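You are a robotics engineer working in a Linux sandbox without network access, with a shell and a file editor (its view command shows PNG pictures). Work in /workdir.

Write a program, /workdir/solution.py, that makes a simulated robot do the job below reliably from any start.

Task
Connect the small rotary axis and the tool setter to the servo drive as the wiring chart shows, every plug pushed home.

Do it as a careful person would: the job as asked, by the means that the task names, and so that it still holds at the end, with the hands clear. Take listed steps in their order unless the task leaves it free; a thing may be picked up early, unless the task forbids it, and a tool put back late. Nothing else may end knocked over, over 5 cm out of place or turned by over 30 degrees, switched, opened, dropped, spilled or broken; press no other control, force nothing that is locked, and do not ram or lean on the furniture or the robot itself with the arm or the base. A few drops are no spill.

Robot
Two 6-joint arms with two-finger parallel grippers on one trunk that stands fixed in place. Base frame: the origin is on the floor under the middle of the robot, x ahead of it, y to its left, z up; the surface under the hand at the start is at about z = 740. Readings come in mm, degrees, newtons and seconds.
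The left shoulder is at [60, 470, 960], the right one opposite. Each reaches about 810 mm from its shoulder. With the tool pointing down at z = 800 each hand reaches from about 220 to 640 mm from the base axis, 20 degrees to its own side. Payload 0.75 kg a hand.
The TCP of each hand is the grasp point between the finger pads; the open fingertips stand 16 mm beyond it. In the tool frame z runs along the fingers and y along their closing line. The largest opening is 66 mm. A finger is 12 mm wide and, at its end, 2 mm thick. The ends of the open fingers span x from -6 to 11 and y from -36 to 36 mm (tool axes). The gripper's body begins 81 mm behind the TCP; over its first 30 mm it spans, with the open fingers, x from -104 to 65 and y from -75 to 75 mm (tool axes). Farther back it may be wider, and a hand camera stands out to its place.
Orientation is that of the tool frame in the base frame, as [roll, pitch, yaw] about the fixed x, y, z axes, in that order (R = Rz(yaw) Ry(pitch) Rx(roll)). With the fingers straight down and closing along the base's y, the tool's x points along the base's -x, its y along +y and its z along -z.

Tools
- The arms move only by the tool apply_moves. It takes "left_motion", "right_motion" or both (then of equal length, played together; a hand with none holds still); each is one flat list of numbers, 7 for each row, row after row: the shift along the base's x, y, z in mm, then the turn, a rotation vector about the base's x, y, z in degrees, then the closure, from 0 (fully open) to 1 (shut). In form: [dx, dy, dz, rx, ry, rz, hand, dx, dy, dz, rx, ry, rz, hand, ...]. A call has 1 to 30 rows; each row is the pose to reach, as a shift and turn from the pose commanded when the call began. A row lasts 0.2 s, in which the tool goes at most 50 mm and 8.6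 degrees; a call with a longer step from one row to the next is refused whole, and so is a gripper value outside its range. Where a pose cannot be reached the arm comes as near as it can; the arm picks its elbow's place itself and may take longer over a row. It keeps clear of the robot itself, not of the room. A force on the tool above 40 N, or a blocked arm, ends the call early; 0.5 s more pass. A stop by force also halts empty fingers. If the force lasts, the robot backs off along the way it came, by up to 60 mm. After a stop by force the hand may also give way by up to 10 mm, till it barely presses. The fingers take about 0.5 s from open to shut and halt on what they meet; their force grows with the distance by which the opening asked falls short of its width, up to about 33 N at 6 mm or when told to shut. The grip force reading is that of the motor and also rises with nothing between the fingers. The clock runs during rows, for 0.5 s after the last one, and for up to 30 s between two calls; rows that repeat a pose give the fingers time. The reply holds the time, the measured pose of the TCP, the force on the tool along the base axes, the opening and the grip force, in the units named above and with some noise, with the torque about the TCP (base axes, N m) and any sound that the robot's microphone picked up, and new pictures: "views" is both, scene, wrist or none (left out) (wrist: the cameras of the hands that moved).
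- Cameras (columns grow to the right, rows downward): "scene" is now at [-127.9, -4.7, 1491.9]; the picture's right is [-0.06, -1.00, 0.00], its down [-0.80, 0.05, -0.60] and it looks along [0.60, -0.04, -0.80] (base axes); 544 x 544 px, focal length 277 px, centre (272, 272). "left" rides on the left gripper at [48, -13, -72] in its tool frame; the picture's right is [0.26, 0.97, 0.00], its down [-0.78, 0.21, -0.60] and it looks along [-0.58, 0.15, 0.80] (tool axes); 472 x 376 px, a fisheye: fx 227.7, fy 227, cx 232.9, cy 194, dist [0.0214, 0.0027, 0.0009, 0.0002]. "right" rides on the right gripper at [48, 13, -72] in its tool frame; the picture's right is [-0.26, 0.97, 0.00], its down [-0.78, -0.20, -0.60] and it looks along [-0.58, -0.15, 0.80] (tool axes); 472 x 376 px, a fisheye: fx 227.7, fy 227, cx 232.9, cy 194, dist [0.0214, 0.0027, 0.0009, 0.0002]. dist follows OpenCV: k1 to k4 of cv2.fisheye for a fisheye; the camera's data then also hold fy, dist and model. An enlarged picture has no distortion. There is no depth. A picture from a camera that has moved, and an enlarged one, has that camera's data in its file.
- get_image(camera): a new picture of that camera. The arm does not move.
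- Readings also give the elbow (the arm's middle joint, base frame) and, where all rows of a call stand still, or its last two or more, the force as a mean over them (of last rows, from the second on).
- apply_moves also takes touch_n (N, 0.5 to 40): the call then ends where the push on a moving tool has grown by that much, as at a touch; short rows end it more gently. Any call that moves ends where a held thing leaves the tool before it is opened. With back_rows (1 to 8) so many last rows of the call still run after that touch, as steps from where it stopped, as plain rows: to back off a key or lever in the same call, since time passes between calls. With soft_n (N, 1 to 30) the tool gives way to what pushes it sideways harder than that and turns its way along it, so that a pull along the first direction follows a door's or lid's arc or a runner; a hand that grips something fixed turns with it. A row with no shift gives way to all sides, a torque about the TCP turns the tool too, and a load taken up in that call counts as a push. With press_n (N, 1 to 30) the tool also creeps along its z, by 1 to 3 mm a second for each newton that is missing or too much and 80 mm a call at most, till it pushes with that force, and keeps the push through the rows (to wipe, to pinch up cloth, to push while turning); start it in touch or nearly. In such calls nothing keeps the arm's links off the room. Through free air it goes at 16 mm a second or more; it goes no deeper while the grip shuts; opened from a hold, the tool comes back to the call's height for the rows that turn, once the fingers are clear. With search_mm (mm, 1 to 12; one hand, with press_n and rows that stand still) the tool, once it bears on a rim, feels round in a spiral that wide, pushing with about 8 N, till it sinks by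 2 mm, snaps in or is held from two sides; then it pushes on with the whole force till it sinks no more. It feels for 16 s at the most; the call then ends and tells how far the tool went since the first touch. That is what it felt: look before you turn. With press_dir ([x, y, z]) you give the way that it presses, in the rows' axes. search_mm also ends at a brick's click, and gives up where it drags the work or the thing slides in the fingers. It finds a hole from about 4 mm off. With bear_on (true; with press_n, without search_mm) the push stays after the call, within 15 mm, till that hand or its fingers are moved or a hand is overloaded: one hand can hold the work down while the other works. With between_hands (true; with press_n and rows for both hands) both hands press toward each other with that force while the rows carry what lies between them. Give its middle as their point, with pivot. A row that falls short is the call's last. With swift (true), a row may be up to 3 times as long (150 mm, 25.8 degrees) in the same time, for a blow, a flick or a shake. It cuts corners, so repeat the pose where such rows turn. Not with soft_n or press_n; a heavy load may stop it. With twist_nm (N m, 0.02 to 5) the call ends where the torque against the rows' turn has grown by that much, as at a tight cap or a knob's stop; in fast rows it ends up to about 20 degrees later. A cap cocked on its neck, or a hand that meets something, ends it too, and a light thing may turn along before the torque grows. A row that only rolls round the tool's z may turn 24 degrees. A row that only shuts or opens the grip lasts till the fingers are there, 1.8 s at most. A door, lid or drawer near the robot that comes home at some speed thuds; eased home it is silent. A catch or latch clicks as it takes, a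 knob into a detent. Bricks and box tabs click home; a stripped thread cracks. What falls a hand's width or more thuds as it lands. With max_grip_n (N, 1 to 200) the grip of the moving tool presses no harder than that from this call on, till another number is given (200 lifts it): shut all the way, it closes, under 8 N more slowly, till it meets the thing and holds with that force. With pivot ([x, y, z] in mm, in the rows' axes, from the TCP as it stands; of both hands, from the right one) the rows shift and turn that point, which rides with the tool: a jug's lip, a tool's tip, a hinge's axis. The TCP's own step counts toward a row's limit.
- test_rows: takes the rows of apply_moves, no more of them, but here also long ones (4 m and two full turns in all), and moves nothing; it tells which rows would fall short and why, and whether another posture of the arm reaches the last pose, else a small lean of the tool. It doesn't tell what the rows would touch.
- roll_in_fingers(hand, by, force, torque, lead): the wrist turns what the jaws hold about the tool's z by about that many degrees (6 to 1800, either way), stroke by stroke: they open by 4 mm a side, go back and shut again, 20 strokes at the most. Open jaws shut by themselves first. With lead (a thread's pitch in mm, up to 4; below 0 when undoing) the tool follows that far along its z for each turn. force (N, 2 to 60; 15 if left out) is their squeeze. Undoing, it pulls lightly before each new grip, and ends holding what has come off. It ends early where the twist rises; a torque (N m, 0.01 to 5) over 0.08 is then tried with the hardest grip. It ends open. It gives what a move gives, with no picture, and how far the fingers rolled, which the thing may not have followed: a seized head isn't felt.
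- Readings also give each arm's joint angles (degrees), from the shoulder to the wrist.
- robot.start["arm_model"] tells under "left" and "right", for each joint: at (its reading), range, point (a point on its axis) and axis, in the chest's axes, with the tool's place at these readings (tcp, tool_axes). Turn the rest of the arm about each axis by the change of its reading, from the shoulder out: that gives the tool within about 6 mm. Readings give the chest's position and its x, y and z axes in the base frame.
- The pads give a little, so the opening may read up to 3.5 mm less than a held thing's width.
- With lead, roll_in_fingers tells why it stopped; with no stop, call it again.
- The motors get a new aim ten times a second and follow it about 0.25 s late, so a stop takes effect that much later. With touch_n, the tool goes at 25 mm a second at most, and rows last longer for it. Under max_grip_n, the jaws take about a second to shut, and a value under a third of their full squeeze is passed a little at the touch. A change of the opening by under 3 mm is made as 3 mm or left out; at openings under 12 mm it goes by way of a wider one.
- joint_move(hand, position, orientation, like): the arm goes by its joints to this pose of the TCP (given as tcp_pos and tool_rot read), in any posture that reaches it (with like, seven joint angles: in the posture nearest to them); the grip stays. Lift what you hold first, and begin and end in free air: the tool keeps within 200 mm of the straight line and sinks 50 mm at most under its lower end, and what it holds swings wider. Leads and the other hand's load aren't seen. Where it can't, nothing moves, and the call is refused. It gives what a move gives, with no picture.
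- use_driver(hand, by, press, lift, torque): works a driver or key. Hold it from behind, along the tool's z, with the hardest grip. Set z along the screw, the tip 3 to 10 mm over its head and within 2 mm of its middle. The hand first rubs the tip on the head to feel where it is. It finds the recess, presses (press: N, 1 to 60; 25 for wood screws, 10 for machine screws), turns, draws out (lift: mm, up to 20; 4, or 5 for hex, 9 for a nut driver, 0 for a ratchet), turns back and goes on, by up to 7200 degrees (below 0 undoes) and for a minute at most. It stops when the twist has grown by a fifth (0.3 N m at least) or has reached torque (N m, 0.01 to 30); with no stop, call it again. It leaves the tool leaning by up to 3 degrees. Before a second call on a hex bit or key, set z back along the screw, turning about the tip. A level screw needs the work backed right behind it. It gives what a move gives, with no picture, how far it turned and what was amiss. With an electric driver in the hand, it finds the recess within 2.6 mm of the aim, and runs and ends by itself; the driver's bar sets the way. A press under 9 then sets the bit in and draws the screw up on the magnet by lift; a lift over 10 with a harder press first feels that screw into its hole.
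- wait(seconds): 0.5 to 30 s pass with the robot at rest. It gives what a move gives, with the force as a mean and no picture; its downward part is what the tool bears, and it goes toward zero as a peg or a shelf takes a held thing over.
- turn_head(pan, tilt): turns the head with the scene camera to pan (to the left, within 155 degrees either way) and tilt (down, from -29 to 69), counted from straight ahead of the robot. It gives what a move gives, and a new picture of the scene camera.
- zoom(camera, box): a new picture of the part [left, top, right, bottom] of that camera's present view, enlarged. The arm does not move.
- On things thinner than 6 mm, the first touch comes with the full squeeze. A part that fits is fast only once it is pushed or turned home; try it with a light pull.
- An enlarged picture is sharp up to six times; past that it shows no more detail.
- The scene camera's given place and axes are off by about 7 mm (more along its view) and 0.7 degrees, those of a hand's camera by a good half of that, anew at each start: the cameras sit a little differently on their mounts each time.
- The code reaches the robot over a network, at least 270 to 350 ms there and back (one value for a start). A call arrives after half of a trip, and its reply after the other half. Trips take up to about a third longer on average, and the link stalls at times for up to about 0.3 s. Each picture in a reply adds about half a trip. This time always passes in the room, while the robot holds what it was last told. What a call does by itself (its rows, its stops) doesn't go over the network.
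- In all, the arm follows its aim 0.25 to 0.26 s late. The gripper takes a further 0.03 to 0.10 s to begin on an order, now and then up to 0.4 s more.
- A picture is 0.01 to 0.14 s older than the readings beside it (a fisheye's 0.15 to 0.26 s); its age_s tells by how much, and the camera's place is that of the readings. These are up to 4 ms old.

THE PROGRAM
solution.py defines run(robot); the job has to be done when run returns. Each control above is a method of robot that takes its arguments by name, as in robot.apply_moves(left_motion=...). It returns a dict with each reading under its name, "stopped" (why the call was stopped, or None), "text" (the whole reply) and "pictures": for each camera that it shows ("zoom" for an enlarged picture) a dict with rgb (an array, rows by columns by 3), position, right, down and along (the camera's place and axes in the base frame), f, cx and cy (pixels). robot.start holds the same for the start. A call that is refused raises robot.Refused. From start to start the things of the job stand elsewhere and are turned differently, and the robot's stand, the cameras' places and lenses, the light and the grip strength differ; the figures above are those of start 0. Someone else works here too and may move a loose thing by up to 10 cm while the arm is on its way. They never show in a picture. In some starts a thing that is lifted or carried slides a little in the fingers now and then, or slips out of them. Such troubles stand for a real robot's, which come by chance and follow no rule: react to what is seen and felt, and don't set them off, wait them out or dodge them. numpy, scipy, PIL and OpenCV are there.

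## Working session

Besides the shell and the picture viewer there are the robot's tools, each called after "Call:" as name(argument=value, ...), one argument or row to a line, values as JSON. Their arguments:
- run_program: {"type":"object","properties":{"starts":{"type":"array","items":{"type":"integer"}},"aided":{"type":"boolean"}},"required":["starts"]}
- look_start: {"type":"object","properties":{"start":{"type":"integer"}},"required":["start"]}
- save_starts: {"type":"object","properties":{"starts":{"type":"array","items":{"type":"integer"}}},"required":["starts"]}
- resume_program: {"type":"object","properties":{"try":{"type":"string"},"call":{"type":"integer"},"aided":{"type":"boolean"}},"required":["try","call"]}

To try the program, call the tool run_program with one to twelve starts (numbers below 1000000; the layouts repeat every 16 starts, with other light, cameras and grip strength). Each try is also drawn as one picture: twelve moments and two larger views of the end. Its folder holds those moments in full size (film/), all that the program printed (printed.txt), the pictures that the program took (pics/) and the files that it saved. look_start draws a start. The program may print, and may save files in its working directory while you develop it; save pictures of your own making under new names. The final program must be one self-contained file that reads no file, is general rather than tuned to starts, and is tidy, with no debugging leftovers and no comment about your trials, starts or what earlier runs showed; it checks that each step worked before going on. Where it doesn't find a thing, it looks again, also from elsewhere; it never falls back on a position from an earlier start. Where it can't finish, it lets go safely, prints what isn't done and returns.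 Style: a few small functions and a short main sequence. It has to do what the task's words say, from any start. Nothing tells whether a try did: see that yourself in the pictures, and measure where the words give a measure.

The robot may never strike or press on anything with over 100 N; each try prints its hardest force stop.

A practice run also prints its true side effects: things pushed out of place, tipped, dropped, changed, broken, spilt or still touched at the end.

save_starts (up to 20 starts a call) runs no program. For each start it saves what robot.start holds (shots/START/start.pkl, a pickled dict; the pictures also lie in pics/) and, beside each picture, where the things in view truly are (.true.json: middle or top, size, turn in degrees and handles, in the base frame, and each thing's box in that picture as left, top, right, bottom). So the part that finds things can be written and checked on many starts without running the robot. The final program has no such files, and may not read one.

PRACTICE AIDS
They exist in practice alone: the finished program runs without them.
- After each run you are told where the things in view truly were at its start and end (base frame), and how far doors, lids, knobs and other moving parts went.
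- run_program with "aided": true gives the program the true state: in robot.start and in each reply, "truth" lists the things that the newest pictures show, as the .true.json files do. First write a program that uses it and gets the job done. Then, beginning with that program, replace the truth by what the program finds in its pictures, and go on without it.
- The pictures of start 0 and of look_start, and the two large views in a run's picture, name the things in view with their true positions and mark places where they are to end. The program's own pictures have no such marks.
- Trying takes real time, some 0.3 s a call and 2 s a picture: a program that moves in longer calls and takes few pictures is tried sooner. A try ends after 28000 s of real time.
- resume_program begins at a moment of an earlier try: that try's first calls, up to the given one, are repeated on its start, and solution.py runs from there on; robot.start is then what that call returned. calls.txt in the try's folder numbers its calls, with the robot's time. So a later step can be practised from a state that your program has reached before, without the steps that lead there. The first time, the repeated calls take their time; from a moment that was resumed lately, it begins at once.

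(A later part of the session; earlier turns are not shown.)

```bash
cd /workdir && cat src/p2_fit.py src/p3_survey.py | grep -v '#DBG'
```

```text
# ---------------------------------------------------------------- fitting plugs and socket rings to a picture

def sample(image, pixels):
    pixels = pixels.astype('f4')
    return cv2.remap(image, pixels[..., 0], pixels[..., 1], cv2.INTER_LINEAR, borderMode=cv2.BORDER_REPLICATE)


def smooth(view):
    return cv2.GaussianBlur(view.rgb.astype('f4'), (0, 0), 0.8)


def colour_mask(view, colour, on_mat=False):
    """Where a lead's colour shows. Against the green mat, the warm colours may be paler."""
    hue, saturation, value = cv2.split(cv2.cvtColor(smooth(view), cv2.COLOR_RGB2HSV))
    low, high, least = HUES[colour]
    least *= np.minimum(np.interp(value, (225, 252), (1, 0.5)), 0.72 if on_mat and high < 90 else 1)
    clipped = np.interp(value, (250, 254), (0, 1))   # clipping turns orange toward yellow
    in_hue = (hue > low + 8 * clipped * (colour == 'yellow')) & (hue < high + 12 * clipped)
    return (in_hue & (saturation > least) & (saturation * value > 14)).astype('u1')


def paint(image, pixels, value):
    cv2.fillConvexPoly(image, cv2.convexHull(np.round(pixels).astype('i4')), value)


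def arc(view, part, along, radius, start=0, end=350, count=36):
    """Points round the part's axis; the angle counts from the side that faces the camera."""
    facing = unit(across(view.position - part.point, part.axis))
    angles = np.radians(np.linspace(start, end, count))[:, None]
    outward = np.cos(angles) * facing + np.sin(angles) * np.cross(part.axis, facing)
    return part.point + along * part.axis + radius * outward


def tube(view, part, *ends):
    return np.vstack([arc(view, part, along, radius) for along, radius in ends])


def flank(view, part, rear, front, side, count):
    """One edge of the silhouette of a cone, whose ends are given as (along, radius)."""
    eye = view.position - part.point
    radius_at_eye = rear[1] + (front[1] - rear[1]) * (eye @ part.axis - rear[0]) / (front[0] - rear[0])
    angle = side * np.degrees(np.arccos(np.clip(radius_at_eye / length(across(eye, part.axis)), -1, 1)))
    return np.linspace(*(arc(view, part, *end, angle, angle, 1)[0] for end in (rear, front)), count)


def plug_outline(view, plug):
    curves = [arc(view, plug, 0, BODY_RADIUS, -65, 65, 30)]
    for side in (1, -1):
        curves += [curve[::-side] for curve in (
            flank(view, plug, (BODY_END + 1, BODY_RADIUS), (-1, BODY_RADIUS), side, 24),
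            flank(view, plug, (BOOT_END + 0.5, 3.4), (BOOT_END + 6, 4.1), side, 10),
            arc(view, plug, BODY_END, BODY_RADIUS, side * 115, side * 85, 10))]
    return curves


def plug_creases(view, plug):
    return [arc(view, plug, BODY_END, BODY_RADIUS, -60, 60, 24), arc(view, plug, BOOT_START, 6.35, -70, 70, 16),
            arc(view, plug, BOOT_END, 3.3, -80, 80, 12)]


def ring_outline(view, ring):
    return [arc(view, ring, 0, RING_RADIUS, 0, 355, 72), arc(view, ring, 0, HOLE_RADIUS, 350, 0)]


def plug_stencil(view, plug):
    """Where the lead's colour should (+) and should not (-) be, as convex patches painted in turn."""
    return [(tube(view, plug, (BOOT_END + 2, BODY_RADIUS + 3), (COLLAR_END, BODY_RADIUS + 3)), -0.8),
            (tube(view, plug, (BODY_END, BODY_RADIUS), (0, BODY_RADIUS)), 1),
            (tube(view, plug, (BOOT_START, 4.9), (BOOT_END, 3.3)), 2)]


def ring_stencil(view, ring):
    discs = (RING_RADIUS + 3, -1), (RING_RADIUS, 1), (HOLE_RADIUS, -3)
    return [(arc(view, ring, 0, radius), value) for radius, value in discs]


def match(view, mask, stencil, part, within):
    """The best score (1 at most) of the stencil, slid across the line of sight, and the part there."""
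    middle, scale = view.project(part.point), view.scale(part.point)
    half, reach = int(45 * 1.5), int(within * 1.5)
    template = np.zeros((2 * half + 1,) * 2, 'f4')
    for patch, value in stencil(view, part):
        paint(template, (view.project(patch) - middle) * 1.5 / scale + half, value)
    grid = np.mgrid[-half - reach:half + reach + 1, -half - reach:half + reach + 1].T * scale / 1.5 + middle
    scores = cv2.matchTemplate(sample(mask.astype('f4') * 2 - 1, grid), template, cv2.TM_CCORR) / abs(template).sum()
    _, score, _, (column, row) = cv2.minMaxLoc(scores)
    return score, Part(view.at_scale(grid[half + row, half + column], scale), part.axis)


def best_match(view, mask, stencil, parts, within):
    return max((match(view, mask, stencil, part, within) for part in parts), key=itemgetter(0))


def nearer_and_farther(view, part, factors):
    return [Part(view.position + factor * (part.point - view.position), part.axis) for factor in factors]


def nudged(part, change):
    side = unit(np.cross(UP, part.axis))
    return Part(part.point + change[:3], unit(part.axis + np.radians(change[3:]) @ [side, np.cross(part.axis, side)]))


def nearest_edges(image, curve, reach, signed):
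    """For each pixel of a curve: the normal, the nearest strong edge along it, and that edge's weight."""
    tangents = unit(np.gradient(curve, axis=0))
    normals, steps = tangents[:, ::-1] * [1, -1], np.arange(-reach - 1, reach + 1.1, 0.5)
    lines = curve[:, None] + normals[:, None] * steps[:, None]
    profiles = np.mean([sample(image, lines + k * tangents[:, None]) for k in (-2, 0, 2)], axis=0)
    slopes, steps = profiles[:, :-2] - profiles[:, 2:], steps[1:-1]
    slopes = slopes if signed else abs(slopes)
    best = np.clip((slopes * np.exp(-0.5 * (steps / reach) ** 2)).argmax(1), 1, len(steps) - 2)
    before, peak, after = (slopes[np.arange(len(curve)), best + k] for k in (-1, 0, 1))
    offsets = steps[best] + 0.25 * np.clip((after - before) / np.maximum(2 * peak - before - after, 1e-6), -2, 2)
    inside = ((curve > 2) & (curve < len(image) - 3)).all(1)
    return normals, curve + normals * offsets[:, None], np.clip(peak / 3, 0, 1) * inside


def fit_edges(view, part, layers, reaches, hidden=None, prior=0.05):
    """Moves the part till its curves lie on the picture's edges; also gives the share of them that then do."""
    def curves(change):
        return [(view.project(curve), image, signed)
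                for model, image, signed in layers for curve in model(view, nudged(part, change))]

    def misses(change):
        return ((np.vstack([curve for curve, _, _ in curves(change)]) - edges) * normals).sum(1)

    change = np.zeros(5)
    for reach in reaches:
        found = [nearest_edges(image, curve, reach, signed) for curve, image, signed in curves(change)]
        normals, edges, weights = map(np.concatenate, zip(*found))
        if hidden is not None:
            weights = weights * (sample(hidden, edges[None])[0] == 0)
        change = least_squares(lambda c: np.append(weights * misses(c), prior * c), change,
                               loss='cauchy', f_scale=reach / 4, max_nfev=8).x
    return nudged(part, change), np.mean((abs(misses(change)) < 0.7) & (weights > 0.5))


def fit_plug(view, colour, guess, within):
    """The plug near the guess in a close picture, or None."""
    guesses = nearer_and_farther(view, guess, (0.87, 0.94, 1, 1.07, 1.15))
    score, matched = best_match(view, colour_mask(view, colour), plug_stencil, guesses, within)
    tint = smooth(view) @ np.array(TINTS[colour], 'f4')
    floor = np.float32(np.percentile(tint, 25) - 10)   # keeps a lead of the opposite colour from giving edges
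    layers = (plug_outline, np.maximum(tint, floor), True), (plug_creases, smooth(view).max(2), False)
    best, found = 0.42, None
    for start, reaches, stiffness in ((matched, (8, 5), 1), (matched, (16, 10, 6, 4), 0.05), (guess, (6, 4), 1)):
        plug, _ = fit_edges(view, start, layers[:1], reaches, prior=np.array([0.05] * 4 + [stiffness]))
        plug, share = fit_edges(view, plug, layers, (4, 2, 2))
        near = (abs(plug.point - guess.point) < [1.4 * within, 1.4 * within, 8 + 0.4 * within]).all()
        propped = on_table(guess.point) and abs(plug.axis[2]) > 0.37
        if share > best and near and plug.axis @ guess.axis > 0.8 and not propped:
            best, found = share, plug
    return found if score > 0.3 else None


def plug_cover(view, plug):
    cover = np.zeros(view.rgb.shape[:2], 'u1')
    paint(cover, view.project(tube(view, plug, (BODY_END, BODY_RADIUS + 0.7), (COLLAR_END, BODY_RADIUS + 0.7))), 1)
    paint(cover, view.project(tube(view, plug, (0, 5.2), (PIN_END, 5.2))), 1)
    return cover


def covered(view, plug):
    """Whether another lead lies over the plug."""
    back = np.array([arc(view, plug, along, BODY_RADIUS, -60, 60) for along in np.arange(BODY_END + 1, 0)])
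    hue, saturation, value = cv2.split(cv2.cvtColor(sample(smooth(view), view.project(back)), cv2.COLOR_RGB2HSV))
    return np.mean((abs(hue - np.median(hue)) > 20) & (saturation > 0.35) & (saturation * value > 25)) > 0.08


def snagged(view, plug, colour):
    """Whether another lead hangs over the pin of a plug that stands before the dark front of a device."""
    others = np.max([colour_mask(view, other) for other in HUES if other != colour], axis=0)
    pin = np.array([arc(view, plug, along, 7, -90, 90) for along in np.arange(COLLAR_END, PIN_END + 4, 3)])
    return sample((others * (smooth(view).max(2) > 90)).astype('f4'), view.project(pin)).mean() > 0.1


def fit_ring(view, guess, plug, least, in_plane=False):
    """The ring beyond a held plug, if at least this share of it shows. With in_plane it stays as deep as the guess."""
    grey, hidden = smooth(view).min(2), plug_cover(view, plug)
    guesses, within = ([guess], 5) if in_plane else (nearer_and_farther(view, guess, (0.85, 0.92, 1, 1.08, 1.17)), 22)
    masks = [np.where(hidden, 0.5, grey > level) for level in (45, 70, 105)]
    _, ring = max((best_match(view, mask, ring_stencil, guesses, within) for mask in masks), key=itemgetter(0))
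    if in_plane:
        wanted, found = ((part.point - view.position) @ guess.axis for part in (guess, ring))
        ring, = nearer_and_farther(view, ring, [wanted / found])
    prior = np.array([10, 0.05, 0.05, 10, 10]) if in_plane else 0.05
    ring, share = fit_edges(view, ring, [(ring_outline, grey, True)], (6, 3, 2, 2), hidden, prior)
    return ring if share > least and ring.axis @ guess.axis > np.cos(np.radians(10)) else None


def find_rings(view):
    """The middle (in pixels) and the scale of every bright ring that shows whole."""
    grey, rings = smooth(view).min(2), []
    for level in (50, 70, 100, 130):
        outlines, tree = cv2.findContours((grey > level).astype('u1'), cv2.RETR_CCOMP, cv2.CHAIN_APPROX_NONE)
        for hole, parent in zip(outlines, tree[0][:, 3] if outlines else []):
            if parent >= 0 and len(hole) > 11:
                middle, sizes, _ = cv2.fitEllipse(outlines[parent])
                area = np.pi / 4 * np.prod(sizes)
                outer, inner = (cv2.contourArea(outline) / area for outline in (outlines[parent], hole))
                new = all(length(middle - other) > 5 for other, _ in rings)
                if abs(outer - 1) < 0.04 and 0.12 < inner < 0.35 and new:
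                    rings.append((np.array(middle), max(sizes) / (2 * RING_RADIUS)))
    return rings


def find_fingertips(view, hand):
    """How far the hand's camera truly is from its given place (tool axes), from the corners of the open fingers."""
    grey, pixels = smooth(view).max(2), np.indices(view.rgb.shape[:2]).T
    tips, corners = hand.position + [[8, side * hand.gap / 2, 16] for side in (-1, 1)] @ hand.axes.T, []
    for tip, side in zip(tips, (-1, 1)):
        near = length(pixels - view.project(tip)) < 18 * view.scale(tip)
        dark = near & (grey < np.percentile(grey[near], [3, 75]).mean())
        _, labels = cv2.connectedComponents(cv2.morphologyEx(dark.astype('u1'), cv2.MORPH_OPEN, np.ones((3, 3), 'u1')))
        finger = pixels[labels == np.bincount(labels[labels > 0], minlength=1).argmax()]
        outward = view.project(tip) - view.project(tip + hand.axes @ [-4, 2 * side, -3])
        corners.append(finger[(finger @ outward).argmax()])
    fit = least_squares(lambda shift: (view.project(tips - hand.axes @ shift) - corners).ravel(), np.zeros(3))
    return fit.x if abs(fit.fun).max() < 6 and length(fit.x) < 25 else None


def distance_to_ring(view, plug):
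    """How far ahead of a plug's body the ring lies that it stands in."""
    grey, hidden = smooth(view).min(2), plug_cover(view, plug)

    def contrast(along):
        inner, outer = (view.project(arc(view, plug, along, RING_RADIUS + margin, count=72))[None]
                        for margin in (-0.6, 0.6))
        return (np.clip(sample(grey, inner) - sample(grey, outer), -40, 40) * (sample(hidden, inner) == 0)).sum()
    return max(np.arange(8, PIN_END, 0.25), key=contrast)


# ---------------------------------------------------------------- sockets, chart and loose plugs

def rows_of_sockets(points):
    """Sorts points into rows with the sockets' spacing, from left to right."""
    points = [p for p in points if any(abs(length(p - q) - SOCKET_PITCH) < 5 for q in points)]
    points.sort(key=lambda point: -point[1])
    breaks = [k for k in range(1, len(points)) if length(points[k] - points[k - 1]) > SOCKET_PITCH + 5]
    return np.split(np.array(points), breaks)


def find_panels(head):
    """The drive's four sockets and the axis's three, as the scene camera sees them."""
    points = []
    for y in (-300, -150, 0, 150, 300):
        view = head.look(np.array([510, y, SOCKET_Z]), 190)
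        for pixel, scale in find_rings(view):
            point = view.at_height(pixel, SOCKET_Z)
            if abs(scale / view.scale(point) - 1) < 0.15 and all(length(point - other) > 10 for other in points):
                points.append(point)
    rows = rows_of_sockets(points)
    if sorted(map(len, rows)) != [3, 4]:
        raise Setback('the sockets were not all found')
    return rows


def face_on(view, image, middle, right, up, width, height, scale):
    """What a flat patch round this point looks like from straight ahead, with so many pixels to the mm."""
    downs, rights = np.mgrid[-height / 2:height / 2:1 / scale, -width / 2:width / 2:1 / scale]
    return sample(image, view.project(middle + rights[..., None] * right - downs[..., None] * up))


def word_shape(patch, last_of_two=False):
    """Light lettering on a dark patch, cropped and scaled so that the dot product of two tells their likeness."""
    ink = patch > (np.percentile(patch, 20) + np.percentile(patch, 98)) / 2
    columns = np.flatnonzero(ink.any(0))
    if len(columns) < 5:
        raise Setback('a label was not legible')
    if last_of_two:
        columns = columns[np.diff(columns).argmax() + 1:]
    patch, ink = (image[:, columns[0]:columns[-1] + 1] for image in (patch, ink))
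    lines = np.flatnonzero(ink.mean(1) >= min(0.1, ink.mean()))
    shape = cv2.resize(patch[lines[0]:lines[-1] + 1], (48, 12), interpolation=cv2.INTER_AREA)
    return unit((shape - shape.mean(1, keepdims=True)).ravel())


def read_panel(view, row):
    """The sockets of one row as a hand's camera sees them, and the word printed above each."""
    grey = smooth(view).min(2)
    rings = [fit_edges(view, Part(view.at_scale(*ring), AHEAD), [(ring_outline, grey, True)], (4, 2, 2))
             for ring in find_rings(view)]
    for points in rows_of_sockets([ring.point for ring, share in rings if share > 0.5]):
        if len(points) == len(row) and length(points.mean(0) - row.mean(0)) < 70:
            right = unit(points[-1] - points[0])
            up = unit(np.cross(right, np.median([ring.axis for ring, share in rings if share > 0.5], axis=0)))
            patches = [face_on(view, grey, point + 25.5 * up, right, up, 53, 19, 4) for point in points]
            return points, [word_shape(patch) for patch in patches]
    raise Setback('a hand camera did not find its row of sockets')


def find_labels(grey):
    """The middle (in pixels) and the last word of each dark label on the chart, from left to right."""
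    paper = cv2.morphologyEx(grey, cv2.MORPH_CLOSE, np.ones((101, 101), 'u1'))
    diagonals, labels = np.array([[-1, -1], [1, -1], [1, 1], [-1, 1]]), []
    for outline in cv2.findContours((grey < 0.5 * paper).astype('u1'), cv2.RETR_EXTERNAL, cv2.CHAIN_APPROX_NONE)[0]:
        corners = outline[(outline[:, 0] @ diagonals.T).argmax(0), 0].astype('f4')
        width, height = length(corners[[1, 3]] - corners[0])
        if 170 < width < 380 and 35 < height < 90 and cv2.contourArea(outline) > 0.85 * width * height:
            upright = cv2.getPerspectiveTransform(corners, np.float32([130, 24] + diagonals * [136, 29]))
            patch = cv2.warpPerspective(grey, upright, (260, 48))
            labels.append((*corners.mean(0).astype(int), word_shape(patch, last_of_two=True)))
    return sorted(labels, key=itemgetter(0))


def read_chart(view, middle):
    """For each lead's colour, the last word of the label at either end of its line."""
    def flat(image):
        return face_on(view, image, middle, -LEFT, UP, 660, 300, 2)

    labels = find_labels(flat(smooth(view).max(2)))
    masks, chart = {colour: flat(colour_mask(view, colour)) for colour in TINTS}, {}
    columns = [sorted(column, key=itemgetter(1)) for column in (labels[:4], labels[4:])]
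    for (x0, y0, first), (x1, y1, second) in zip(*columns):
        line = np.s_[(y0 + y1) // 2 - 30:(y0 + y1) // 2 + 40, x0:x1]
        chart[max(TINTS, key=lambda colour: masks[colour][line].sum())] = first, second
    if len(labels) != 8 or len(chart) != 4:
        raise Setback('the chart could not be read')
    return chart


def lead_for_each_socket(chart, socket_words):
    colours, chart_words = zip(*((colour, word) for colour, words in chart.items() for word in words))
    likeness = np.array(socket_words) @ np.array(chart_words).T
    sockets, words = linear_sum_assignment(likeness, maximize=True)
    if likeness[sockets, words].min() < 0.4:
        raise Setback('the labels of the sockets were not found on the chart')
    return [colours[k] for k in words]


def calibrate_camera(hand):
    for tilt in (70, 80, 60):
        hand.go(hand.shoulder + [340, -120 * hand.side, 90], attitude(AHEAD, tilt))
        shift = find_fingertips(hand.look(WIDE), hand)
        if shift is not None:
            hand.camera_shift += shift
            return
    raise Setback(f'the {hand.name} camera did not find its fingertips')


def visit_panel(hand, row, aside):
    """Looks at a row of sockets from close by, sets the hand's offset by it and gives the sockets' words."""
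    for height in (135, 90):
        hand.go(row.mean(0) + [-52, aside, height], attitude(AHEAD, 42))
    view = hand.look(WIDEST)
    hand.move(50 * UP)
    points, words = read_panel(view, row)
    hand.offset += row.mean(0) - points.mean(0)
    return words


def survey(head, hands, aside):
    """The sockets from left to right, each with the hand that serves it and the colour that the chart gives it."""
    for hand in hands:
        hand.park()
    head.turn(aside / 4)
    rows = find_panels(head)
    chart_middle = np.vstack(rows).mean(0) + [200, 0, 130]
    chart, words = read_chart(head.look(chart_middle, 330), chart_middle), []
    for hand, row in zip(hands, rows):
        calibrate_camera(hand)
        words += visit_panel(hand, row, aside)
        hand.park()
    colours = iter(lead_for_each_socket(chart, words))
    return [Socket(point, unit(np.cross(row[0] - row[-1], UP)), hand, next(colours))
            for hand, row in zip(hands, rows) for point in row]


def table_mask(view, colour, sockets):
    """Where the colour shows on the table before the devices, whose glossy fronts mirror it."""
    mask = colour_mask(view, colour, on_mat=True)
    points = view.at_height(np.argwhere(mask)[:, ::-1], TABLE_Z + 12)
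    low, high = sockets[-1].point[:2] - TABLE_MARGINS, sockets[0].point[:2] + [60, 330]
    mask[mask > 0] = (clearance(points, sockets) > 0) & ((low < points[:, :2]) & (points[:, :2] < high)).all(1)
    return mask


def trace_lead(views, colour, sockets):
    """The points of a 2 mm grid over the table that this lead covers; mere fringes of its colour are left out."""
    points = []
    for view in views:
        mask = cv2.morphologyEx(table_mask(view, colour, sockets), cv2.MORPH_OPEN, np.ones((3, 3), 'u1'))
        points.append(view.at_height(np.argwhere(mask)[:, ::-1], TABLE_Z + CABLE_RADIUS))
    points = np.unique(np.round(np.vstack(points) / 2), axis=0) * 2
    return points[clearance(points, sockets) > 0]


def cable_near(trace, guess, within):
    """The stretch of cable nearest to the guess, or None."""
    gaps = length(trace - guess.point)
    points = trace[length(trace - trace[gaps.argmin()]) < 12] if (gaps < within).any() else []
    if len(points) < 15:
        return None
    middle, axis = points.mean(0), np.linalg.eigh(np.cov(points.T))[1][:, -1]
    return Part(middle + (guess.point - middle) @ axis * axis, np.copysign(1, axis @ guess.axis) * axis)


def follow_cable(trace, plug):
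    """Stretches of a plug's cable, one after the other; where it is hidden, it is taken to run straight on."""
    stretch = Part(plug.point + (BOOT_END + 7) * plug.axis, plug.axis)
    for _ in range(18):
        guess = Part(stretch.point - 14 * stretch.axis, stretch.axis)
        seen = cable_near(trace, guess, 10)
        stretch = seen or guess
        if seen:
            yield seen


def lies_under(trace, other):
    """Whether another lead cuts this one's trace in pieces."""
    def grid(points):
        image = np.zeros((500, 1000), 'u1')
        image[tuple((points[:, :2] / 2 + [0, 500]).astype(int).T)] = 1
        return image

    own = grid(trace)
    bridges = cv2.dilate(grid(other), None) & cv2.dilate(own, None, iterations=4)
    alone, joined = (cv2.connectedComponents(image)[1][own > 0] for image in (own, own | bridges))
    large = np.bincount(alone)[alone] > 20
    return len(set(joined[large])) < len(set(alone[large]))


def thick_spots(view, mask):
    """Places on the table where the mask is about as thick as a plug."""
    thickness = cv2.distanceTransform(cv2.morphologyEx(mask, cv2.MORPH_CLOSE, np.ones((5, 5), 'u1')), cv2.DIST_L2, 5)
    for _ in range(20):
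        _, radius, _, pixel = cv2.minMaxLoc(thickness)
        point = view.at_height(np.array(pixel), TABLE_Z + BODY_RADIUS)
        scale = abs(view.scale(point))
        cv2.circle(thickness, pixel, int(2 * radius + 8 * scale), 0, -1)
        if 4 < radius / scale < 13:
            yield point


def find_plugs(view, colour, sockets, earlier):
    """What looks like a plug of this colour on the table. Where one lay a step earlier, less of it need show."""
    mask, grey = table_mask(view, colour, sockets), smooth(view).min(2)
    any_lead = np.max([colour_mask(view, other) for other in HUES], axis=0)
    mask |= any_lead & cv2.morphologyEx(mask, cv2.MORPH_CLOSE, cv2.getStructuringElement(cv2.MORPH_ELLIPSE, (19, 19)))
    places = [(point, np.arange(0, 360, 6), False) for point in thick_spots(view, mask)]
    places += [(middle_of(old.plug), yaw_of(old.plug.axis) + np.arange(-12, 13, 6), True)
               for old in earlier if old.colour == colour]
    for point, yaws, known in places:
        pixel = view.project(point)
        if 0 < 32 * view.scale(point) < min(*pixel, len(mask) - max(pixel)):
            guesses = [Part(point - BODY_END / 2 * level_axis(yaw), level_axis(yaw)) for yaw in yaws]
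            score, plug = best_match(view, mask, plug_stencil, guesses, 8)
            collar = sample(grey, view.project(tube(view, plug, (4, 5), (8, 5)))[None])
            score += 0.1 if known else -0.25 * (np.percentile(collar, 80) < np.median(grey))
            yield Loose(colour, Part(view.at_height(view.project(plug.point), point[2]), plug.axis), score)


def middle_of(plug):
    return plug.point + BODY_END / 2 * plug.axis


def read_table(views, sockets, earlier):
    """The plugs that are still loose, the points that each lead covers, and the loop of a lead with a fixed end."""
    found = [loose for view in views for colour in HUES
             for loose in find_plugs(view, colour, sockets, earlier) if loose.score > 0.55]
    missing, plugs = [socket.colour for socket in sockets if not socket.filled], []
    for loose in sorted(found, key=lambda loose: -loose.score):
        gaps = [length(middle_of(loose.plug) - middle_of(other.plug)) - (28 if other.colour == loose.colour else 12)
                for other in plugs]
        if loose.colour in missing and min(gaps, default=1) > 0:
            missing.remove(loose.colour)
            plugs.append(loose)
    traces = {colour: trace_lead(views, colour, sockets) for colour in HUES}
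    colours = [socket.colour for socket in sockets]
    loops = [np.vstack([socket.point, traces[socket.colour][length(traces[socket.colour] - socket.point) < 190]])
             for socket in sockets if socket.filled and colours.count(socket.colour) == 1]
    return Table(plugs, traces, [cv2.convexHull(loop[:, :2].astype('f4')) for loop in loops])


def look_over_sockets(views, sockets):
    """Notes which sockets have a plug of their colour standing in them, and doubts those whose plug stands out."""
    for socket in sockets:
        view = min(views, key=lambda view: length(view.project(socket.point) - len(view.rgb) / 2))
        score, plug = match(view, colour_mask(view, socket.colour), plug_stencil, socket.seat, 7)
        out = (socket.seat.point - view.at_height(view.project(plug.point), SOCKET_Z)) @ socket.axis
        socket.filled |= score > 0.6
        socket.proud = score > 0.6 and out > 2.2 + socket.redone
        socket.home &= score > 0.6 and not socket.proud
```

Call:
run_program(
  starts=[200,201,202,203,204,205,206,207,208,209,210,211],
  aided=false,
)

```text
start 200: the program ran to its end; ended at 525 s after 325 calls; force stops 0; side effects: none; picture: runs/050_start200/film.png
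truly, at the start (base frame, mm): orange lead middle [277.0, 121.0, 743.0]; orange plug middle [265.0, 363.0, 748.0], turned 3.0 degrees; orange plug middle [288.0, -121.0, 748.0], turned 2.0 degrees; green lead middle [291.0, 13.0, 744.0]; green plug middle [327.0, 250.0, 748.0], turned -9.0 degrees; green plug middle [249.0, -225.0, 748.0], turned -6.0 degrees; blue lead middle [356.0, -28.0, 743.0]; blue plug middle [373.0, 214.0, 748.0], turned -4.0 degrees; blue plug middle [339.0, -270.0, 748.0], turned -4.0 degrees; yellow lead middle [462.0, 220.0, 744.0]; yellow plug middle [464.0, 55.0, 748.0], turned -6.0 degrees; wiring chart middle [731.0, -3.0, 873.0], turned -91.0 degrees
truly, at the end (base frame, mm): orange lead middle [366.0, -79.0, 760.0]; orange plug middle [487.0, 29.0, 788.0], turned -90.0 degrees; orange plug middle [487.0, -160.0, 789.0], turned 86.0 degrees; green lead middle [402.0, -41.0, 766.0]; green plug middle [487.0, 138.0, 789.0], turned -97.0 degrees; green plug middle [486.0, -214.0, 788.0], turned 95.0 degrees; blue lead middle [370.0, -28.0, 756.0]; blue plug middle [487.0, 83.0, 789.0], turned -96.0 degrees; blue plug middle [488.0, -106.0, 788.0], turned 91.0 degrees; yellow lead middle [436.0, 271.0, 753.0]; yellow plug middle [487.0, 191.0, 788.0], turned 90.0 degrees; stepped top jaw middle [343.0, 545.0, 760.0], turned 3.0 degrees; rest pad middle [377.0, -627.0, 761.0], turned -90.0 degrees; heel post middle [377.0, -669.0, 771.0], turned -90.0 degrees; locating pin middle [423.0, -627.0, 769.0], turned -90.0 degrees; stepped top jaw middle [428.0, 545.0, 760.0], turned -4.0 degrees
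All seven plugs are home.

start 201: the program ran to its end; ended at 783 s after 505 calls; force stops 0; side effects: none; picture: runs/050_start201/film.png
truly, at the start (base frame, mm): orange lead middle [261.0, 28.0, 743.0]; orange plug middle [272.0, 270.0, 748.0], turned -3.0 degrees; orange plug middle [250.0, -214.0, 748.0], turned -3.0 degrees; green lead middle [404.0, 100.0, 744.0]; green plug middle [359.0, 333.0, 748.0], turned 18.0 degrees; green plug middle [456.0, -130.0, 748.0], turned 12.0 degrees; blue lead middle [414.0, -4.0, 743.0]; blue plug middle [407.0, 232.0, 748.0], turned 8.0 degrees; blue plug middle [399.0, -242.0, 748.0], turned 0.0 degrees; yellow lead middle [467.0, 195.0, 744.0]; yellow plug middle [448.0, 23.0, 748.0], turned -6.0 degrees; wiring chart middle [730.0, 70.0, 873.0], turned -92.0 degrees
truly, at the end (base frame, mm): orange lead middle [367.0, -82.0, 759.0]; orange plug middle [487.0, 29.0, 789.0], turned -96.0 degrees; orange plug middle [486.0, -161.0, 788.0], turned 90.0 degrees; green lead middle [419.0, -43.0, 756.0]; green plug middle [486.0, 137.0, 789.0], turned -94.0 degrees; green plug middle [487.0, -214.0, 788.0], turned 92.0 degrees; blue lead middle [407.0, 1.0, 765.0]; blue plug middle [487.0, 83.0, 788.0], turned -90.0 degrees; blue plug middle [486.0, -106.0, 789.0], turned 86.0 degrees; yellow lead middle [437.0, 237.0, 755.0]; yellow plug middle [487.0, 191.0, 787.0], turned 94.0 degrees; stepped top jaw middle [343.0, 545.0, 760.0], turned 3.0 degrees; rest pad middle [377.0, -627.0, 761.0], turned -90.0 degrees; stepped top jaw middle [428.0, 545.0, 760.0], turned -4.0 degrees; master jaw middle [335.0, 630.0, 759.0], turned -6.0 degrees; heel post middle [377.0, -669.0, 771.0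], turned -90.0 degrees
another lead lies over the blue plug
another lead lies over the blue plug
a plug was not carried freely: stopped in row 5 (left hand): the held thing left the tool; the commanded pose is now the measured one
All seven plugs are home.

start 202: the program ran to its end; ended at 652 s after 423 calls; force stops 0; side effects: none; picture: runs/050_start202/film.png
truly, at the start (base frame, mm): orange lead middle [322.0, 172.0, 743.0]; orange plug middle [389.0, 405.0, 748.0], turned -16.0 degrees; orange plug middle [257.0, -61.0, 748.0], turned -15.0 degrees; green lead middle [326.0, 77.0, 744.0]; green plug middle [323.0, 318.0, 748.0], turned 8.0 degrees; green plug middle [321.0, -165.0, 748.0], turned 0.0 degrees; blue lead middle [418.0, 35.0, 743.0]; blue plug middle [456.0, 275.0, 748.0], turned -9.0 degrees; blue plug middle [381.0, -204.0, 748.0], turned -9.0 degrees; yellow lead middle [463.0, 261.0, 747.0]; yellow plug middle [480.0, 96.0, 748.0], turned 7.0 degrees; wiring chart middle [719.0, 60.0, 873.0], turned -91.0 degrees
truly, at the end (base frame, mm): orange lead middle [366.0, -28.0, 759.0]; orange plug middle [487.0, 79.0, 788.0], turned -89.0 degrees; orange plug middle [487.0, -110.0, 789.0], turned 84.0 degrees; green lead middle [401.0, 8.0, 764.0]; green plug middle [486.0, 187.0, 789.0], turned -92.0 degrees; green plug middle [487.0, -164.0, 789.0], turned -84.0 degrees; blue lead middle [388.0, 26.0, 758.0]; blue plug middle [487.0, 133.0, 788.0], turned -91.0 degrees; blue plug middle [487.0, -56.0, 789.0], turned 85.0 degrees; yellow lead middle [432.0, 320.0, 755.0]; yellow plug middle [486.0, 241.0, 789.0], turned 76.0 degrees; rest pad middle [377.0, -577.0, 761.0], turned -90.0 degrees; heel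 post middle [377.0, -619.0, 771.0], turned -90.0 degrees; locating pin middle [423.0, -577.0, 769.0], turned -90.0 degrees; stepped top jaw middle [343.0, 595.0, 760.0], turned 3.0 degrees; pin holder middle [400.0, -640.0, 748.0], turned -90.0 degrees
the green plug is not where it was
All seven plugs are home.

start 203: the program ran to its end; ended at 681 s after 423 calls; force stops 0; side effects: none; picture: runs/050_start203/film.png
truly, at the start (base frame, mm): orange lead middle [347.0, 172.0, 743.0]; orange plug middle [340.0, 414.0, 748.0], turned 2.0 degrees; orange plug middle [354.0, -71.0, 748.0], turned 2.0 degrees; green lead middle [479.0, 166.0, 743.0]; green plug middle [469.0, 406.0, 748.0], turned 3.0 degrees; green plug middle [497.0, -73.0, 748.0], turned 8.0 degrees; blue lead middle [437.0, 76.0, 743.0]; blue plug middle [371.0, 311.0, 748.0], turned 16.0 degrees; blue plug middle [503.0, -159.0, 748.0], turned 20.0 degrees; yellow lead middle [510.0, 273.0, 747.0]; yellow plug middle [542.0, 116.0, 748.0], turned 14.0 degrees
truly, at the end (base frame, mm): orange lead middle [414.0, -22.0, 763.0]; orange plug middle [537.0, 79.0, 789.0], turned -96.0 degrees; orange plug middle [537.0, -110.0, 789.0], turned 88.0 degrees; green lead middle [458.0, 9.0, 760.0]; green plug middle [537.0, 187.0, 789.0], turned -138.0 degrees; green plug middle [537.0, -164.0, 789.0], turned 17.0 degrees; blue lead middle [417.0, 25.0, 759.0]; blue plug middle [537.0, 133.0, 788.0], turned -94.0 degrees; blue plug middle [537.0, -56.0, 788.0], turned 89.0 degrees; yellow lead middle [481.0, 320.0, 755.0]; yellow plug middle [537.0, 241.0, 788.0], turned 91.0 degrees; stepped top jaw middle [393.0, 595.0, 760.0], turned 3.0 degrees; rest pad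 middle [427.0, -577.0, 761.0], turned -90.0 degrees; heel post middle [427.0, -619.0, 771.0], turned -90.0 degrees; locating pin middle [473.0, -577.0, 769.0], turned -90.0 degrees; master jaw middle [385.0, 680.0, 759.0], turned -6.0 degrees
a plug was not carried freely: stopped in row 12 (right hand): the held thing left the tool; the commanded pose is now the measured one
All seven plugs are home.

start 204: the program ran to its end; ended at 669 s after 399 calls; force stops 0; side effects: none; picture: runs/050_start204/film.png
truly, at the start (base frame, mm): orange lead middle [242.0, 50.0, 743.0]; orange plug middle [239.0, 293.0, 748.0], turned 1.0 degrees; orange plug middle [245.0, -192.0, 748.0], turned 1.0 degrees; green lead middle [354.0, 156.0, 743.0]; green plug middle [369.0, 396.0, 748.0], turned -4.0 degrees; green plug middle [333.0, -84.0, 748.0], turned -4.0 degrees; blue lead middle [360.0, 70.0, 744.0]; blue plug middle [318.0, 307.0, 748.0], turned 11.0 degrees; blue plug middle [397.0, -168.0, 748.0], turned 10.0 degrees; yellow lead middle [470.0, 265.0, 744.0]; yellow plug middle [482.0, 99.0, 748.0], turned -2.0 degrees
truly, at the end (base frame, mm): orange lead middle [367.0, -14.0, 759.0]; orange plug middle [487.0, 79.0, 787.0], turned -84.0 degrees; orange plug middle [487.0, -110.0, 788.0], turned -91.0 degrees; green lead middle [402.0, 8.0, 767.0]; green plug middle [486.0, 187.0, 789.0], turned -99.0 degrees; green plug middle [487.0, -164.0, 789.0], turned 84.0 degrees; blue lead middle [368.0, 25.0, 757.0]; blue plug middle [487.0, 133.0, 788.0], turned -93.0 degrees; blue plug middle [487.0, -56.0, 788.0], turned 89.0 degrees; yellow lead middle [436.0, 323.0, 755.0]; yellow plug middle [487.0, 240.0, 789.0], turned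 83.0 degrees; rest pad middle [377.0, -577.0, 761.0], turned -90.0 degrees; stepped top jaw middle [343.0, 595.0, 760.0], turned 3.0 degrees; heel post middle [377.0, -619.0, 771.0], turned -90.0 degrees; locating pin middle [423.0, -577.0, 769.0], turned -90.0 degrees; stepped top jaw middle [428.0, 595.0, 760.0], turned -4.0 degrees
the orange cable was not found
the orange cable was not found
All seven plugs are home.

start 205: the program ran to its end; ended at 768 s after 476 calls; force stops 0; side effects: none; picture: runs/050_start205/film.png
truly, at the start (base frame, mm): orange lead middle [370.0, 92.0, 744.0]; orange plug middle [367.0, 327.0, 748.0], turned 4.0 degrees; orange plug middle [389.0, -137.0, 748.0], turned 5.0 degrees; green lead middle [314.0, 94.0, 743.0]; green plug middle [319.0, 336.0, 748.0], turned -1.0 degrees; green plug middle [310.0, -149.0, 748.0], turned -1.0 degrees; blue lead middle [358.0, 8.0, 744.0]; blue plug middle [363.0, 245.0, 748.0], turned 0.0 degrees; blue plug middle [350.0, -230.0, 748.0], turned 2.0 degrees; yellow lead middle [406.0, 236.0, 745.0]; yellow plug middle [416.0, 75.0, 748.0], turned 1.0 degrees; wiring chart middle [679.0, 10.0, 873.0], turned -90.0 degrees; stepped top jaw middle [463.0, 545.0, 760.0], turned 9.0 degrees; stepped top jaw middle [378.0, 545.0, 760.0], turned -4.0 degrees; stepped top jaw middle [293.0, 545.0, 760.0], turned 3.0 degrees
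truly, at the end (base frame, mm): orange lead middle [345.0, -26.0, 759.0]; orange plug middle [437.0, 29.0, 788.0], turned -89.0 degrees; orange plug middle [436.0, -160.0, 787.0], turned 92.0 degrees; green lead middle [350.0, -40.0, 766.0]; green plug middle [436.0, 137.0, 789.0], turned -96.0 degrees; green plug middle [437.0, -214.0, 788.0], turned 94.0 degrees; blue lead middle [341.0, -6.0, 760.0]; blue plug middle [436.0, 83.0, 789.0], turned -92.0 degrees; blue plug middle [437.0, -106.0, 789.0], turned 74.0 degrees; yellow lead middle [382.0, 242.0, 762.0]; yellow plug middle [436.0, 191.0, 788.0], turned 91.0 degrees; stepped top jaw middle [293.0, 545.0, 760.0], turned 3.0 degrees; stepped top jaw middle [378.0, 545.0, 760.0], turned -4.0 degrees; master jaw middle [285.0, 630.0, 759.0], turned -6.0 degrees; rest pad middle [327.0, -627.0, 761.0], turned -90.0 degrees; master jaw middle [370.0, 630.0, 759.0], turned 7.0 degrees
a plug was not carried freely: its lead pulls
the blue plug is not where it was
All seven plugs are home.

start 206: the program ran to its end; ended at 507 s after 349 calls; force stops 0; side effects: none; picture: runs/050_start206/film.png
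truly, at the start (base frame, mm): orange lead middle [291.0, -5.0, 743.0]; orange plug middle [339.0, 233.0, 748.0], turned -11.0 degrees; orange plug middle [244.0, -243.0, 748.0], turned -11.0 degrees; green lead middle [372.0, -6.0, 743.0]; green plug middle [409.0, 232.0, 748.0], turned -6.0 degrees; green plug middle [329.0, -243.0, 748.0], turned -9.0 degrees; blue lead middle [371.0, -114.0, 744.0]; blue plug middle [369.0, 124.0, 748.0], turned -6.0 degrees; blue plug middle [364.0, -355.0, 748.0], turned 0.0 degrees; yellow lead middle [443.0, 143.0, 744.0]; yellow plug middle [435.0, -14.0, 748.0], turned -7.0 degrees
truly, at the end (base frame, mm): orange lead middle [367.0, -156.0, 757.0]; orange plug middle [487.0, -70.0, 787.0], turned -91.0 degrees; orange plug middle [487.0, -260.0, 788.0], turned -75.0 degrees; green lead middle [399.0, -142.0, 766.0]; green plug middle [486.0, 37.0, 788.0], turned -86.0 degrees; green plug middle [486.0, -314.0, 788.0], turned 89.0 degrees; blue lead middle [387.0, -125.0, 758.0]; blue plug middle [487.0, -16.0, 788.0], turned -93.0 degrees; blue plug middle [486.0, -206.0, 788.0], turned 85.0 degrees; yellow lead middle [436.0, 173.0, 753.0]; yellow plug middle [487.0, 91.0, 788.0], turned 88.0 degrees; stepped top jaw middle [343.0, 445.0, 760.0], turned 3.0 degrees; master jaw middle [335.0, 530.0, 759.0], turned -6.0 degrees; stepped top jaw middle [428.0, 445.0, 760.0], turned -4.0 degrees; master jaw middle [420.0, 530.0, 759.0], turned 7.0 degrees; stepped top jaw middle [513.0, 445.0, 760.0], turned 9.0 degrees
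All seven plugs are home.

start 207: the program ran to its end; ended at 781 s after 487 calls; force stops 0; side effects: none; picture: runs/050_start207/film.png
truly, at the start (base frame, mm): orange lead middle [341.0, 65.0, 743.0]; orange plug middle [346.0, 307.0, 748.0], turned -1.0 degrees; orange plug middle [336.0, -178.0, 748.0], turned -1.0 degrees; green lead middle [493.0, 181.0, 743.0]; green plug middle [476.0, 422.0, 748.0], turned 4.0 degrees; green plug middle [507.0, -61.0, 748.0], turned 6.0 degrees; blue lead middle [501.0, -6.0, 744.0]; blue plug middle [458.0, 227.0, 748.0], turned 5.0 degrees; blue plug middle [541.0, -241.0, 748.0], turned 10.0 degrees; yellow lead middle [533.0, 243.0, 744.0]; yellow plug middle [545.0, 72.0, 748.0], turned 0.0 degrees
truly, at the end (base frame, mm): orange lead middle [419.0, -35.0, 758.0]; orange plug middle [537.0, 79.0, 788.0], turned -91.0 degrees; orange plug middle [537.0, -110.0, 789.0], turned 89.0 degrees; green lead middle [458.0, 11.0, 758.0]; green plug middle [537.0, 187.0, 788.0], turned -90.0 degrees; green plug middle [538.0, -164.0, 788.0], turned 92.0 degrees; blue lead middle [455.0, 55.0, 761.0]; blue plug middle [537.0, 133.0, 789.0], turned -96.0 degrees; blue plug middle [538.0, -56.0, 788.0], turned 90.0 degrees; yellow lead middle [478.0, 312.0, 755.0]; yellow plug middle [536.0, 241.0, 788.0], turned -86.0 degrees; rest pad middle [427.0, -577.0, 761.0], turned -90.0 degrees; stepped top jaw middle [393.0, 595.0, 760.0], turned 3.0 degrees; heel post middle [427.0, -619.0, 771.0], turned -90.0 degrees; master jaw middle [385.0, 680.0, 759.0], turned -6.0 degrees; stepped top jaw middle [478.0, 595.0, 760.0], turned -4.0 degrees
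All seven plugs are home.

start 208: the program ran to its end; ended at 809 s after 561 calls; force stops 0; side effects: none; picture: runs/050_start208/film.png
truly, at the start (base frame, mm): orange lead middle [417.0, -2.0, 744.0]; orange plug middle [360.0, 233.0, 748.0], turned 15.0 degrees; orange plug middle [478.0, -234.0, 748.0], turned 8.0 degrees; green lead middle [337.0, -83.0, 743.0]; green plug middle [323.0, 159.0, 748.0], turned 3.0 degrees; green plug middle [352.0, -325.0, 748.0], turned 3.0 degrees; blue lead middle [453.0, -103.0, 743.0]; blue plug middle [460.0, 137.0, 748.0], turned 4.0 degrees; blue plug middle [448.0, -342.0, 748.0], turned 2.0 degrees; yellow lead middle [455.0, 131.0, 744.0]; yellow plug middle [472.0, -29.0, 751.0], turned 66.0 degrees; wiring chart middle [715.0, -112.0, 873.0], turned -90.0 degrees
truly, at the end (base frame, mm): orange lead middle [370.0, -149.0, 758.0]; orange plug middle [487.0, -70.0, 788.0], turned -92.0 degrees; orange plug middle [487.0, -260.0, 788.0], turned 89.0 degrees; green lead middle [409.0, -139.0, 759.0]; green plug middle [487.0, 38.0, 789.0], turned -96.0 degrees; green plug middle [487.0, -314.0, 789.0], turned 86.0 degrees; blue lead middle [427.0, -115.0, 758.0]; blue plug middle [487.0, -15.0, 788.0], turned -93.0 degrees; blue plug middle [487.0, -206.0, 788.0], turned 91.0 degrees; yellow lead middle [438.0, 178.0, 754.0]; yellow plug middle [487.0, 92.0, 789.0], turned 83.0 degrees; stepped top jaw middle [343.0, 445.0, 760.0], turned 3.0 degrees; master jaw middle [335.0, 530.0, 759.0], turned -6.0 degrees; stepped top jaw middle [428.0, 445.0, 760.0], turned -4.0 degrees; master jaw middle [420.0, 530.0, 759.0], turned 7.0 degrees; rest pad middle [377.0, -727.0,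 761.0], turned -90.0 degrees
the yellow plug has moved too far in the fingers
All seven plugs are home.

start 209: the program ran to its end; ended at 541 s after 316 calls; force stops 0; side effects: none; picture: runs/050_start209/film.png
truly, at the start (base frame, mm): orange lead middle [235.0, 22.0, 743.0]; orange plug middle [234.0, 265.0, 748.0], turned 0.0 degrees; orange plug middle [237.0, -220.0, 748.0], turned 0.0 degrees; green lead middle [275.0, 109.0, 743.0]; green plug middle [271.0, 351.0, 748.0], turned 1.0 degrees; green plug middle [280.0, -134.0, 748.0], turned 1.0 degrees; blue lead middle [383.0, 130.0, 743.0]; blue plug middle [384.0, 373.0, 748.0], turned 0.0 degrees; blue plug middle [382.0, -112.0, 748.0], turned 0.0 degrees; yellow lead middle [390.0, 243.0, 746.0]; yellow plug middle [389.0, 87.0, 748.0], turned -2.0 degrees; wiring chart middle [675.0, -5.0, 873.0], turned -86.0 degrees
truly, at the end (base frame, mm): orange lead middle [316.0, -81.0, 761.0]; orange plug middle [437.0, 28.0, 788.0], turned -89.0 degrees; orange plug middle [437.0, -160.0, 788.0], turned -86.0 degrees; green lead middle [352.0, -42.0, 767.0]; green plug middle [437.0, 137.0, 789.0], turned -97.0 degrees; green plug middle [437.0, -214.0, 788.0], turned 90.0 degrees; blue lead middle [318.0, -20.0, 756.0]; blue plug middle [437.0, 84.0, 788.0], turned -91.0 degrees; blue plug middle [436.0, -106.0, 788.0], turned 90.0 degrees; yellow lead middle [383.0, 272.0, 756.0]; yellow plug middle [437.0, 191.0, 789.0], turned 87.0 degrees; stepped top jaw middle [293.0, 545.0, 760.0], turned 3.0 degrees; rest pad middle [327.0, -627.0, 761.0], turned -90.0 degrees; stepped top jaw middle [378.0, 545.0, 760.0], turned -4.0 degrees; locating pin middle [373.0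, -627.0, 769.0], turned -90.0 degrees; heel post middle [327.0, -669.0, 771.0], turned -90.0 degrees
All seven plugs are home.

start 210: the program ran to its end; ended at 669 s after 420 calls; force stops 0; side effects: none; picture: runs/050_start210/film.png
truly, at the start (base frame, mm): orange lead middle [326.0, 118.0, 743.0]; orange plug middle [276.0, 355.0, 748.0], turned 12.0 degrees; orange plug middle [377.0, -119.0, 748.0], turned 12.0 degrees; green lead middle [261.0, -33.0, 743.0]; green plug middle [272.0, 210.0, 748.0], turned -3.0 degrees; green plug middle [250.0, -275.0, 748.0], turned -3.0 degrees; blue lead middle [418.0, -48.0, 743.0]; blue plug middle [416.0, 194.0, 748.0], turned 1.0 degrees; blue plug middle [421.0, -291.0, 748.0], turned 1.0 degrees; yellow lead middle [395.0, 246.0, 744.0]; yellow plug middle [400.0, 91.0, 748.0], turned -1.0 degrees; wiring chart middle [672.0, 58.0, 873.0], turned -90.0 degrees
truly, at the end (base frame, mm): orange lead middle [318.0, -64.0, 756.0]; orange plug middle [437.0, 29.0, 788.0], turned -91.0 degrees; orange plug middle [437.0, -160.0, 788.0], turned 89.0 degrees; green lead middle [351.0, -41.0, 767.0]; green plug middle [436.0, 137.0, 789.0], turned -96.0 degrees; green plug middle [436.0, -214.0, 789.0], turned 84.0 degrees; blue lead middle [343.0, -22.0, 757.0]; blue plug middle [437.0, 83.0, 788.0], turned -93.0 degrees; blue plug middle [437.0, -106.0, 789.0], turned 87.0 degrees; yellow lead middle [386.0, 273.0, 754.0]; yellow plug middle [437.0, 191.0, 789.0], turned 87.0 degrees; stepped top jaw middle [293.0, 545.0, 760.0], turned 3.0 degrees; stepped top jaw middle [378.0, 545.0, 760.0], turned -4.0 degrees; rest pad middle [327.0, -627.0, 761.0], turned -90.0 degrees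; locating pin middle [373.0, -627.0, 769.0], turned -90.0 degrees; master jaw middle [285.0, 630.0, 759.0], turned -6.0 degrees
a plug was not carried freely: stopped in row 5 (right hand): the held thing left the tool; the commanded pose is now the measured one
All seven plugs are home.

start 211: the program ran to its end; ended at 26 s after 30 calls; force stops 0; side effects: none; picture: runs/050_start211/film.png
truly, at the start (base frame, mm): orange lead middle [301.0, 37.0, 743.0]; orange plug middle [304.0, 280.0, 748.0], turned -1.0 degrees; orange plug middle [298.0, -205.0, 748.0], turned -1.0 degrees; green lead middle [375.0, 20.0, 743.0]; green plug middle [361.0, 262.0, 748.0], turned 3.0 degrees; green plug middle [388.0, -223.0, 748.0], turned 3.0 degrees; blue lead middle [454.0, 61.0, 743.0]; blue plug middle [452.0, 303.0, 748.0], turned 0.0 degrees; blue plug middle [455.0, -182.0, 748.0], turned 0.0 degrees; yellow lead middle [498.0, 217.0, 744.0]; yellow plug middle [478.0, 50.0, 748.0], turned -3.0 degrees
truly, at the end (base frame, mm): orange lead middle [301.0, 37.0, 743.0]; orange plug middle [304.0, 280.0, 748.0], turned -1.0 degrees; orange plug middle [298.0, -205.0, 748.0], turned -1.0 degrees; green lead middle [375.0, 20.0, 743.0]; green plug middle [361.0, 262.0, 748.0], turned 3.0 degrees; green plug middle [388.0, -223.0, 748.0], turned 3.0 degrees; blue lead middle [454.0, 61.0, 743.0]; blue plug middle [452.0, 303.0, 748.0], turned 0.0 degrees; blue plug middle [455.0, -182.0, 748.0], turned 0.0 degrees; yellow lead middle [498.0, 217.0, 744.0]; yellow plug middle [478.0, 50.0, 748.0], turned -3.0 degrees; stepped top jaw middle [393.0, 545.0, 760.0], turned 3.0 degrees; master jaw middle [385.0, 630.0, 759.0],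 turned -6.0 degrees; rest pad middle [427.0, -627.0, 761.0], turned -90.0 degrees; stepped top jaw middle [478.0, 545.0, 760.0], turned -4.0 degrees; heel post middle [427.0, -669.0, 771.0], turned -90.0 degrees
the chart could not be read
the chart could not be read
the chart could not be read
the chart could not be read
Not done: nothing is plugged in.
```

```bash
cd /workdir && ls runs/050_start211 runs/050_start211/pics | head -90 && cat runs/050_start211/calls.txt | cut -c1-140
```

```text
runs/050_start211:
calls.txt
film
film.png
pics
printed.txt
solution.py

runs/050_start211/pics:
000_left.json
000_left.png
000_right.json
000_right.png
000_scene.json
000_scene.png
004_scene.json
004_scene.png
005_zoom.json
005_zoom.png
006_zoom.json
006_zoom.png
007_zoom.json
007_zoom.png
008_zoom.json
008_zoom.png
009_zoom.json
009_zoom.png
010_zoom.json
010_zoom.png
011_scene.json
011_scene.png
012_zoom.json
012_zoom.png
013_zoom.json
013_zoom.png
014_zoom.json
014_zoom.png
015_zoom.json
015_zoom.png
016_zoom.json
016_zoom.png
017_zoom.json
017_zoom.png
018_scene.json
018_scene.png
019_zoom.json
019_zoom.png
020_zoom.json
020_zoom.png
021_zoom.json
021_zoom.png
022_zoom.json
022_zoom.png
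023_zoom.json
023_zoom.png
024_zoom.json
024_zoom.png
025_scene.json
025_scene.png
026_zoom.json
026_zoom.png
027_zoom.json
027_zoom.png
028_zoom.json
028_zoom.png
029_zoom.json
029_zoom.png
030_zoom.json
030_zoom.png
031_zoom.json
031_zoom.png
1 2.5 s apply_moves
2 5.3 s apply_moves
3 6.7 s turn_head
4 7.2 s zoom
5 7.8 s zoom
6 8.3 s zoom
7 8.8 s zoom
8 9.6 s zoom
9 10.1 s zoom
10 11.9 s turn_head
11 12.4 s zoom
12 12.9 s zoom
13 13.4 s zoom
14 14.0 s zoom
15 14.6 s zoom
16 15.1 s zoom
17 16.9 s turn_head
18 17.4 s zoom
19 17.9 s zoom
20 18.4 s zoom
21 19.0 s zoom
22 19.6 s zoom
23 20.1 s zoom
24 22.1 s turn_head
25 22.6 s zoom
26 23.1 s zoom
27 23.6 s zoom
28 24.2 s zoom
29 24.7 s zoom
30 25.3 s zoom
```

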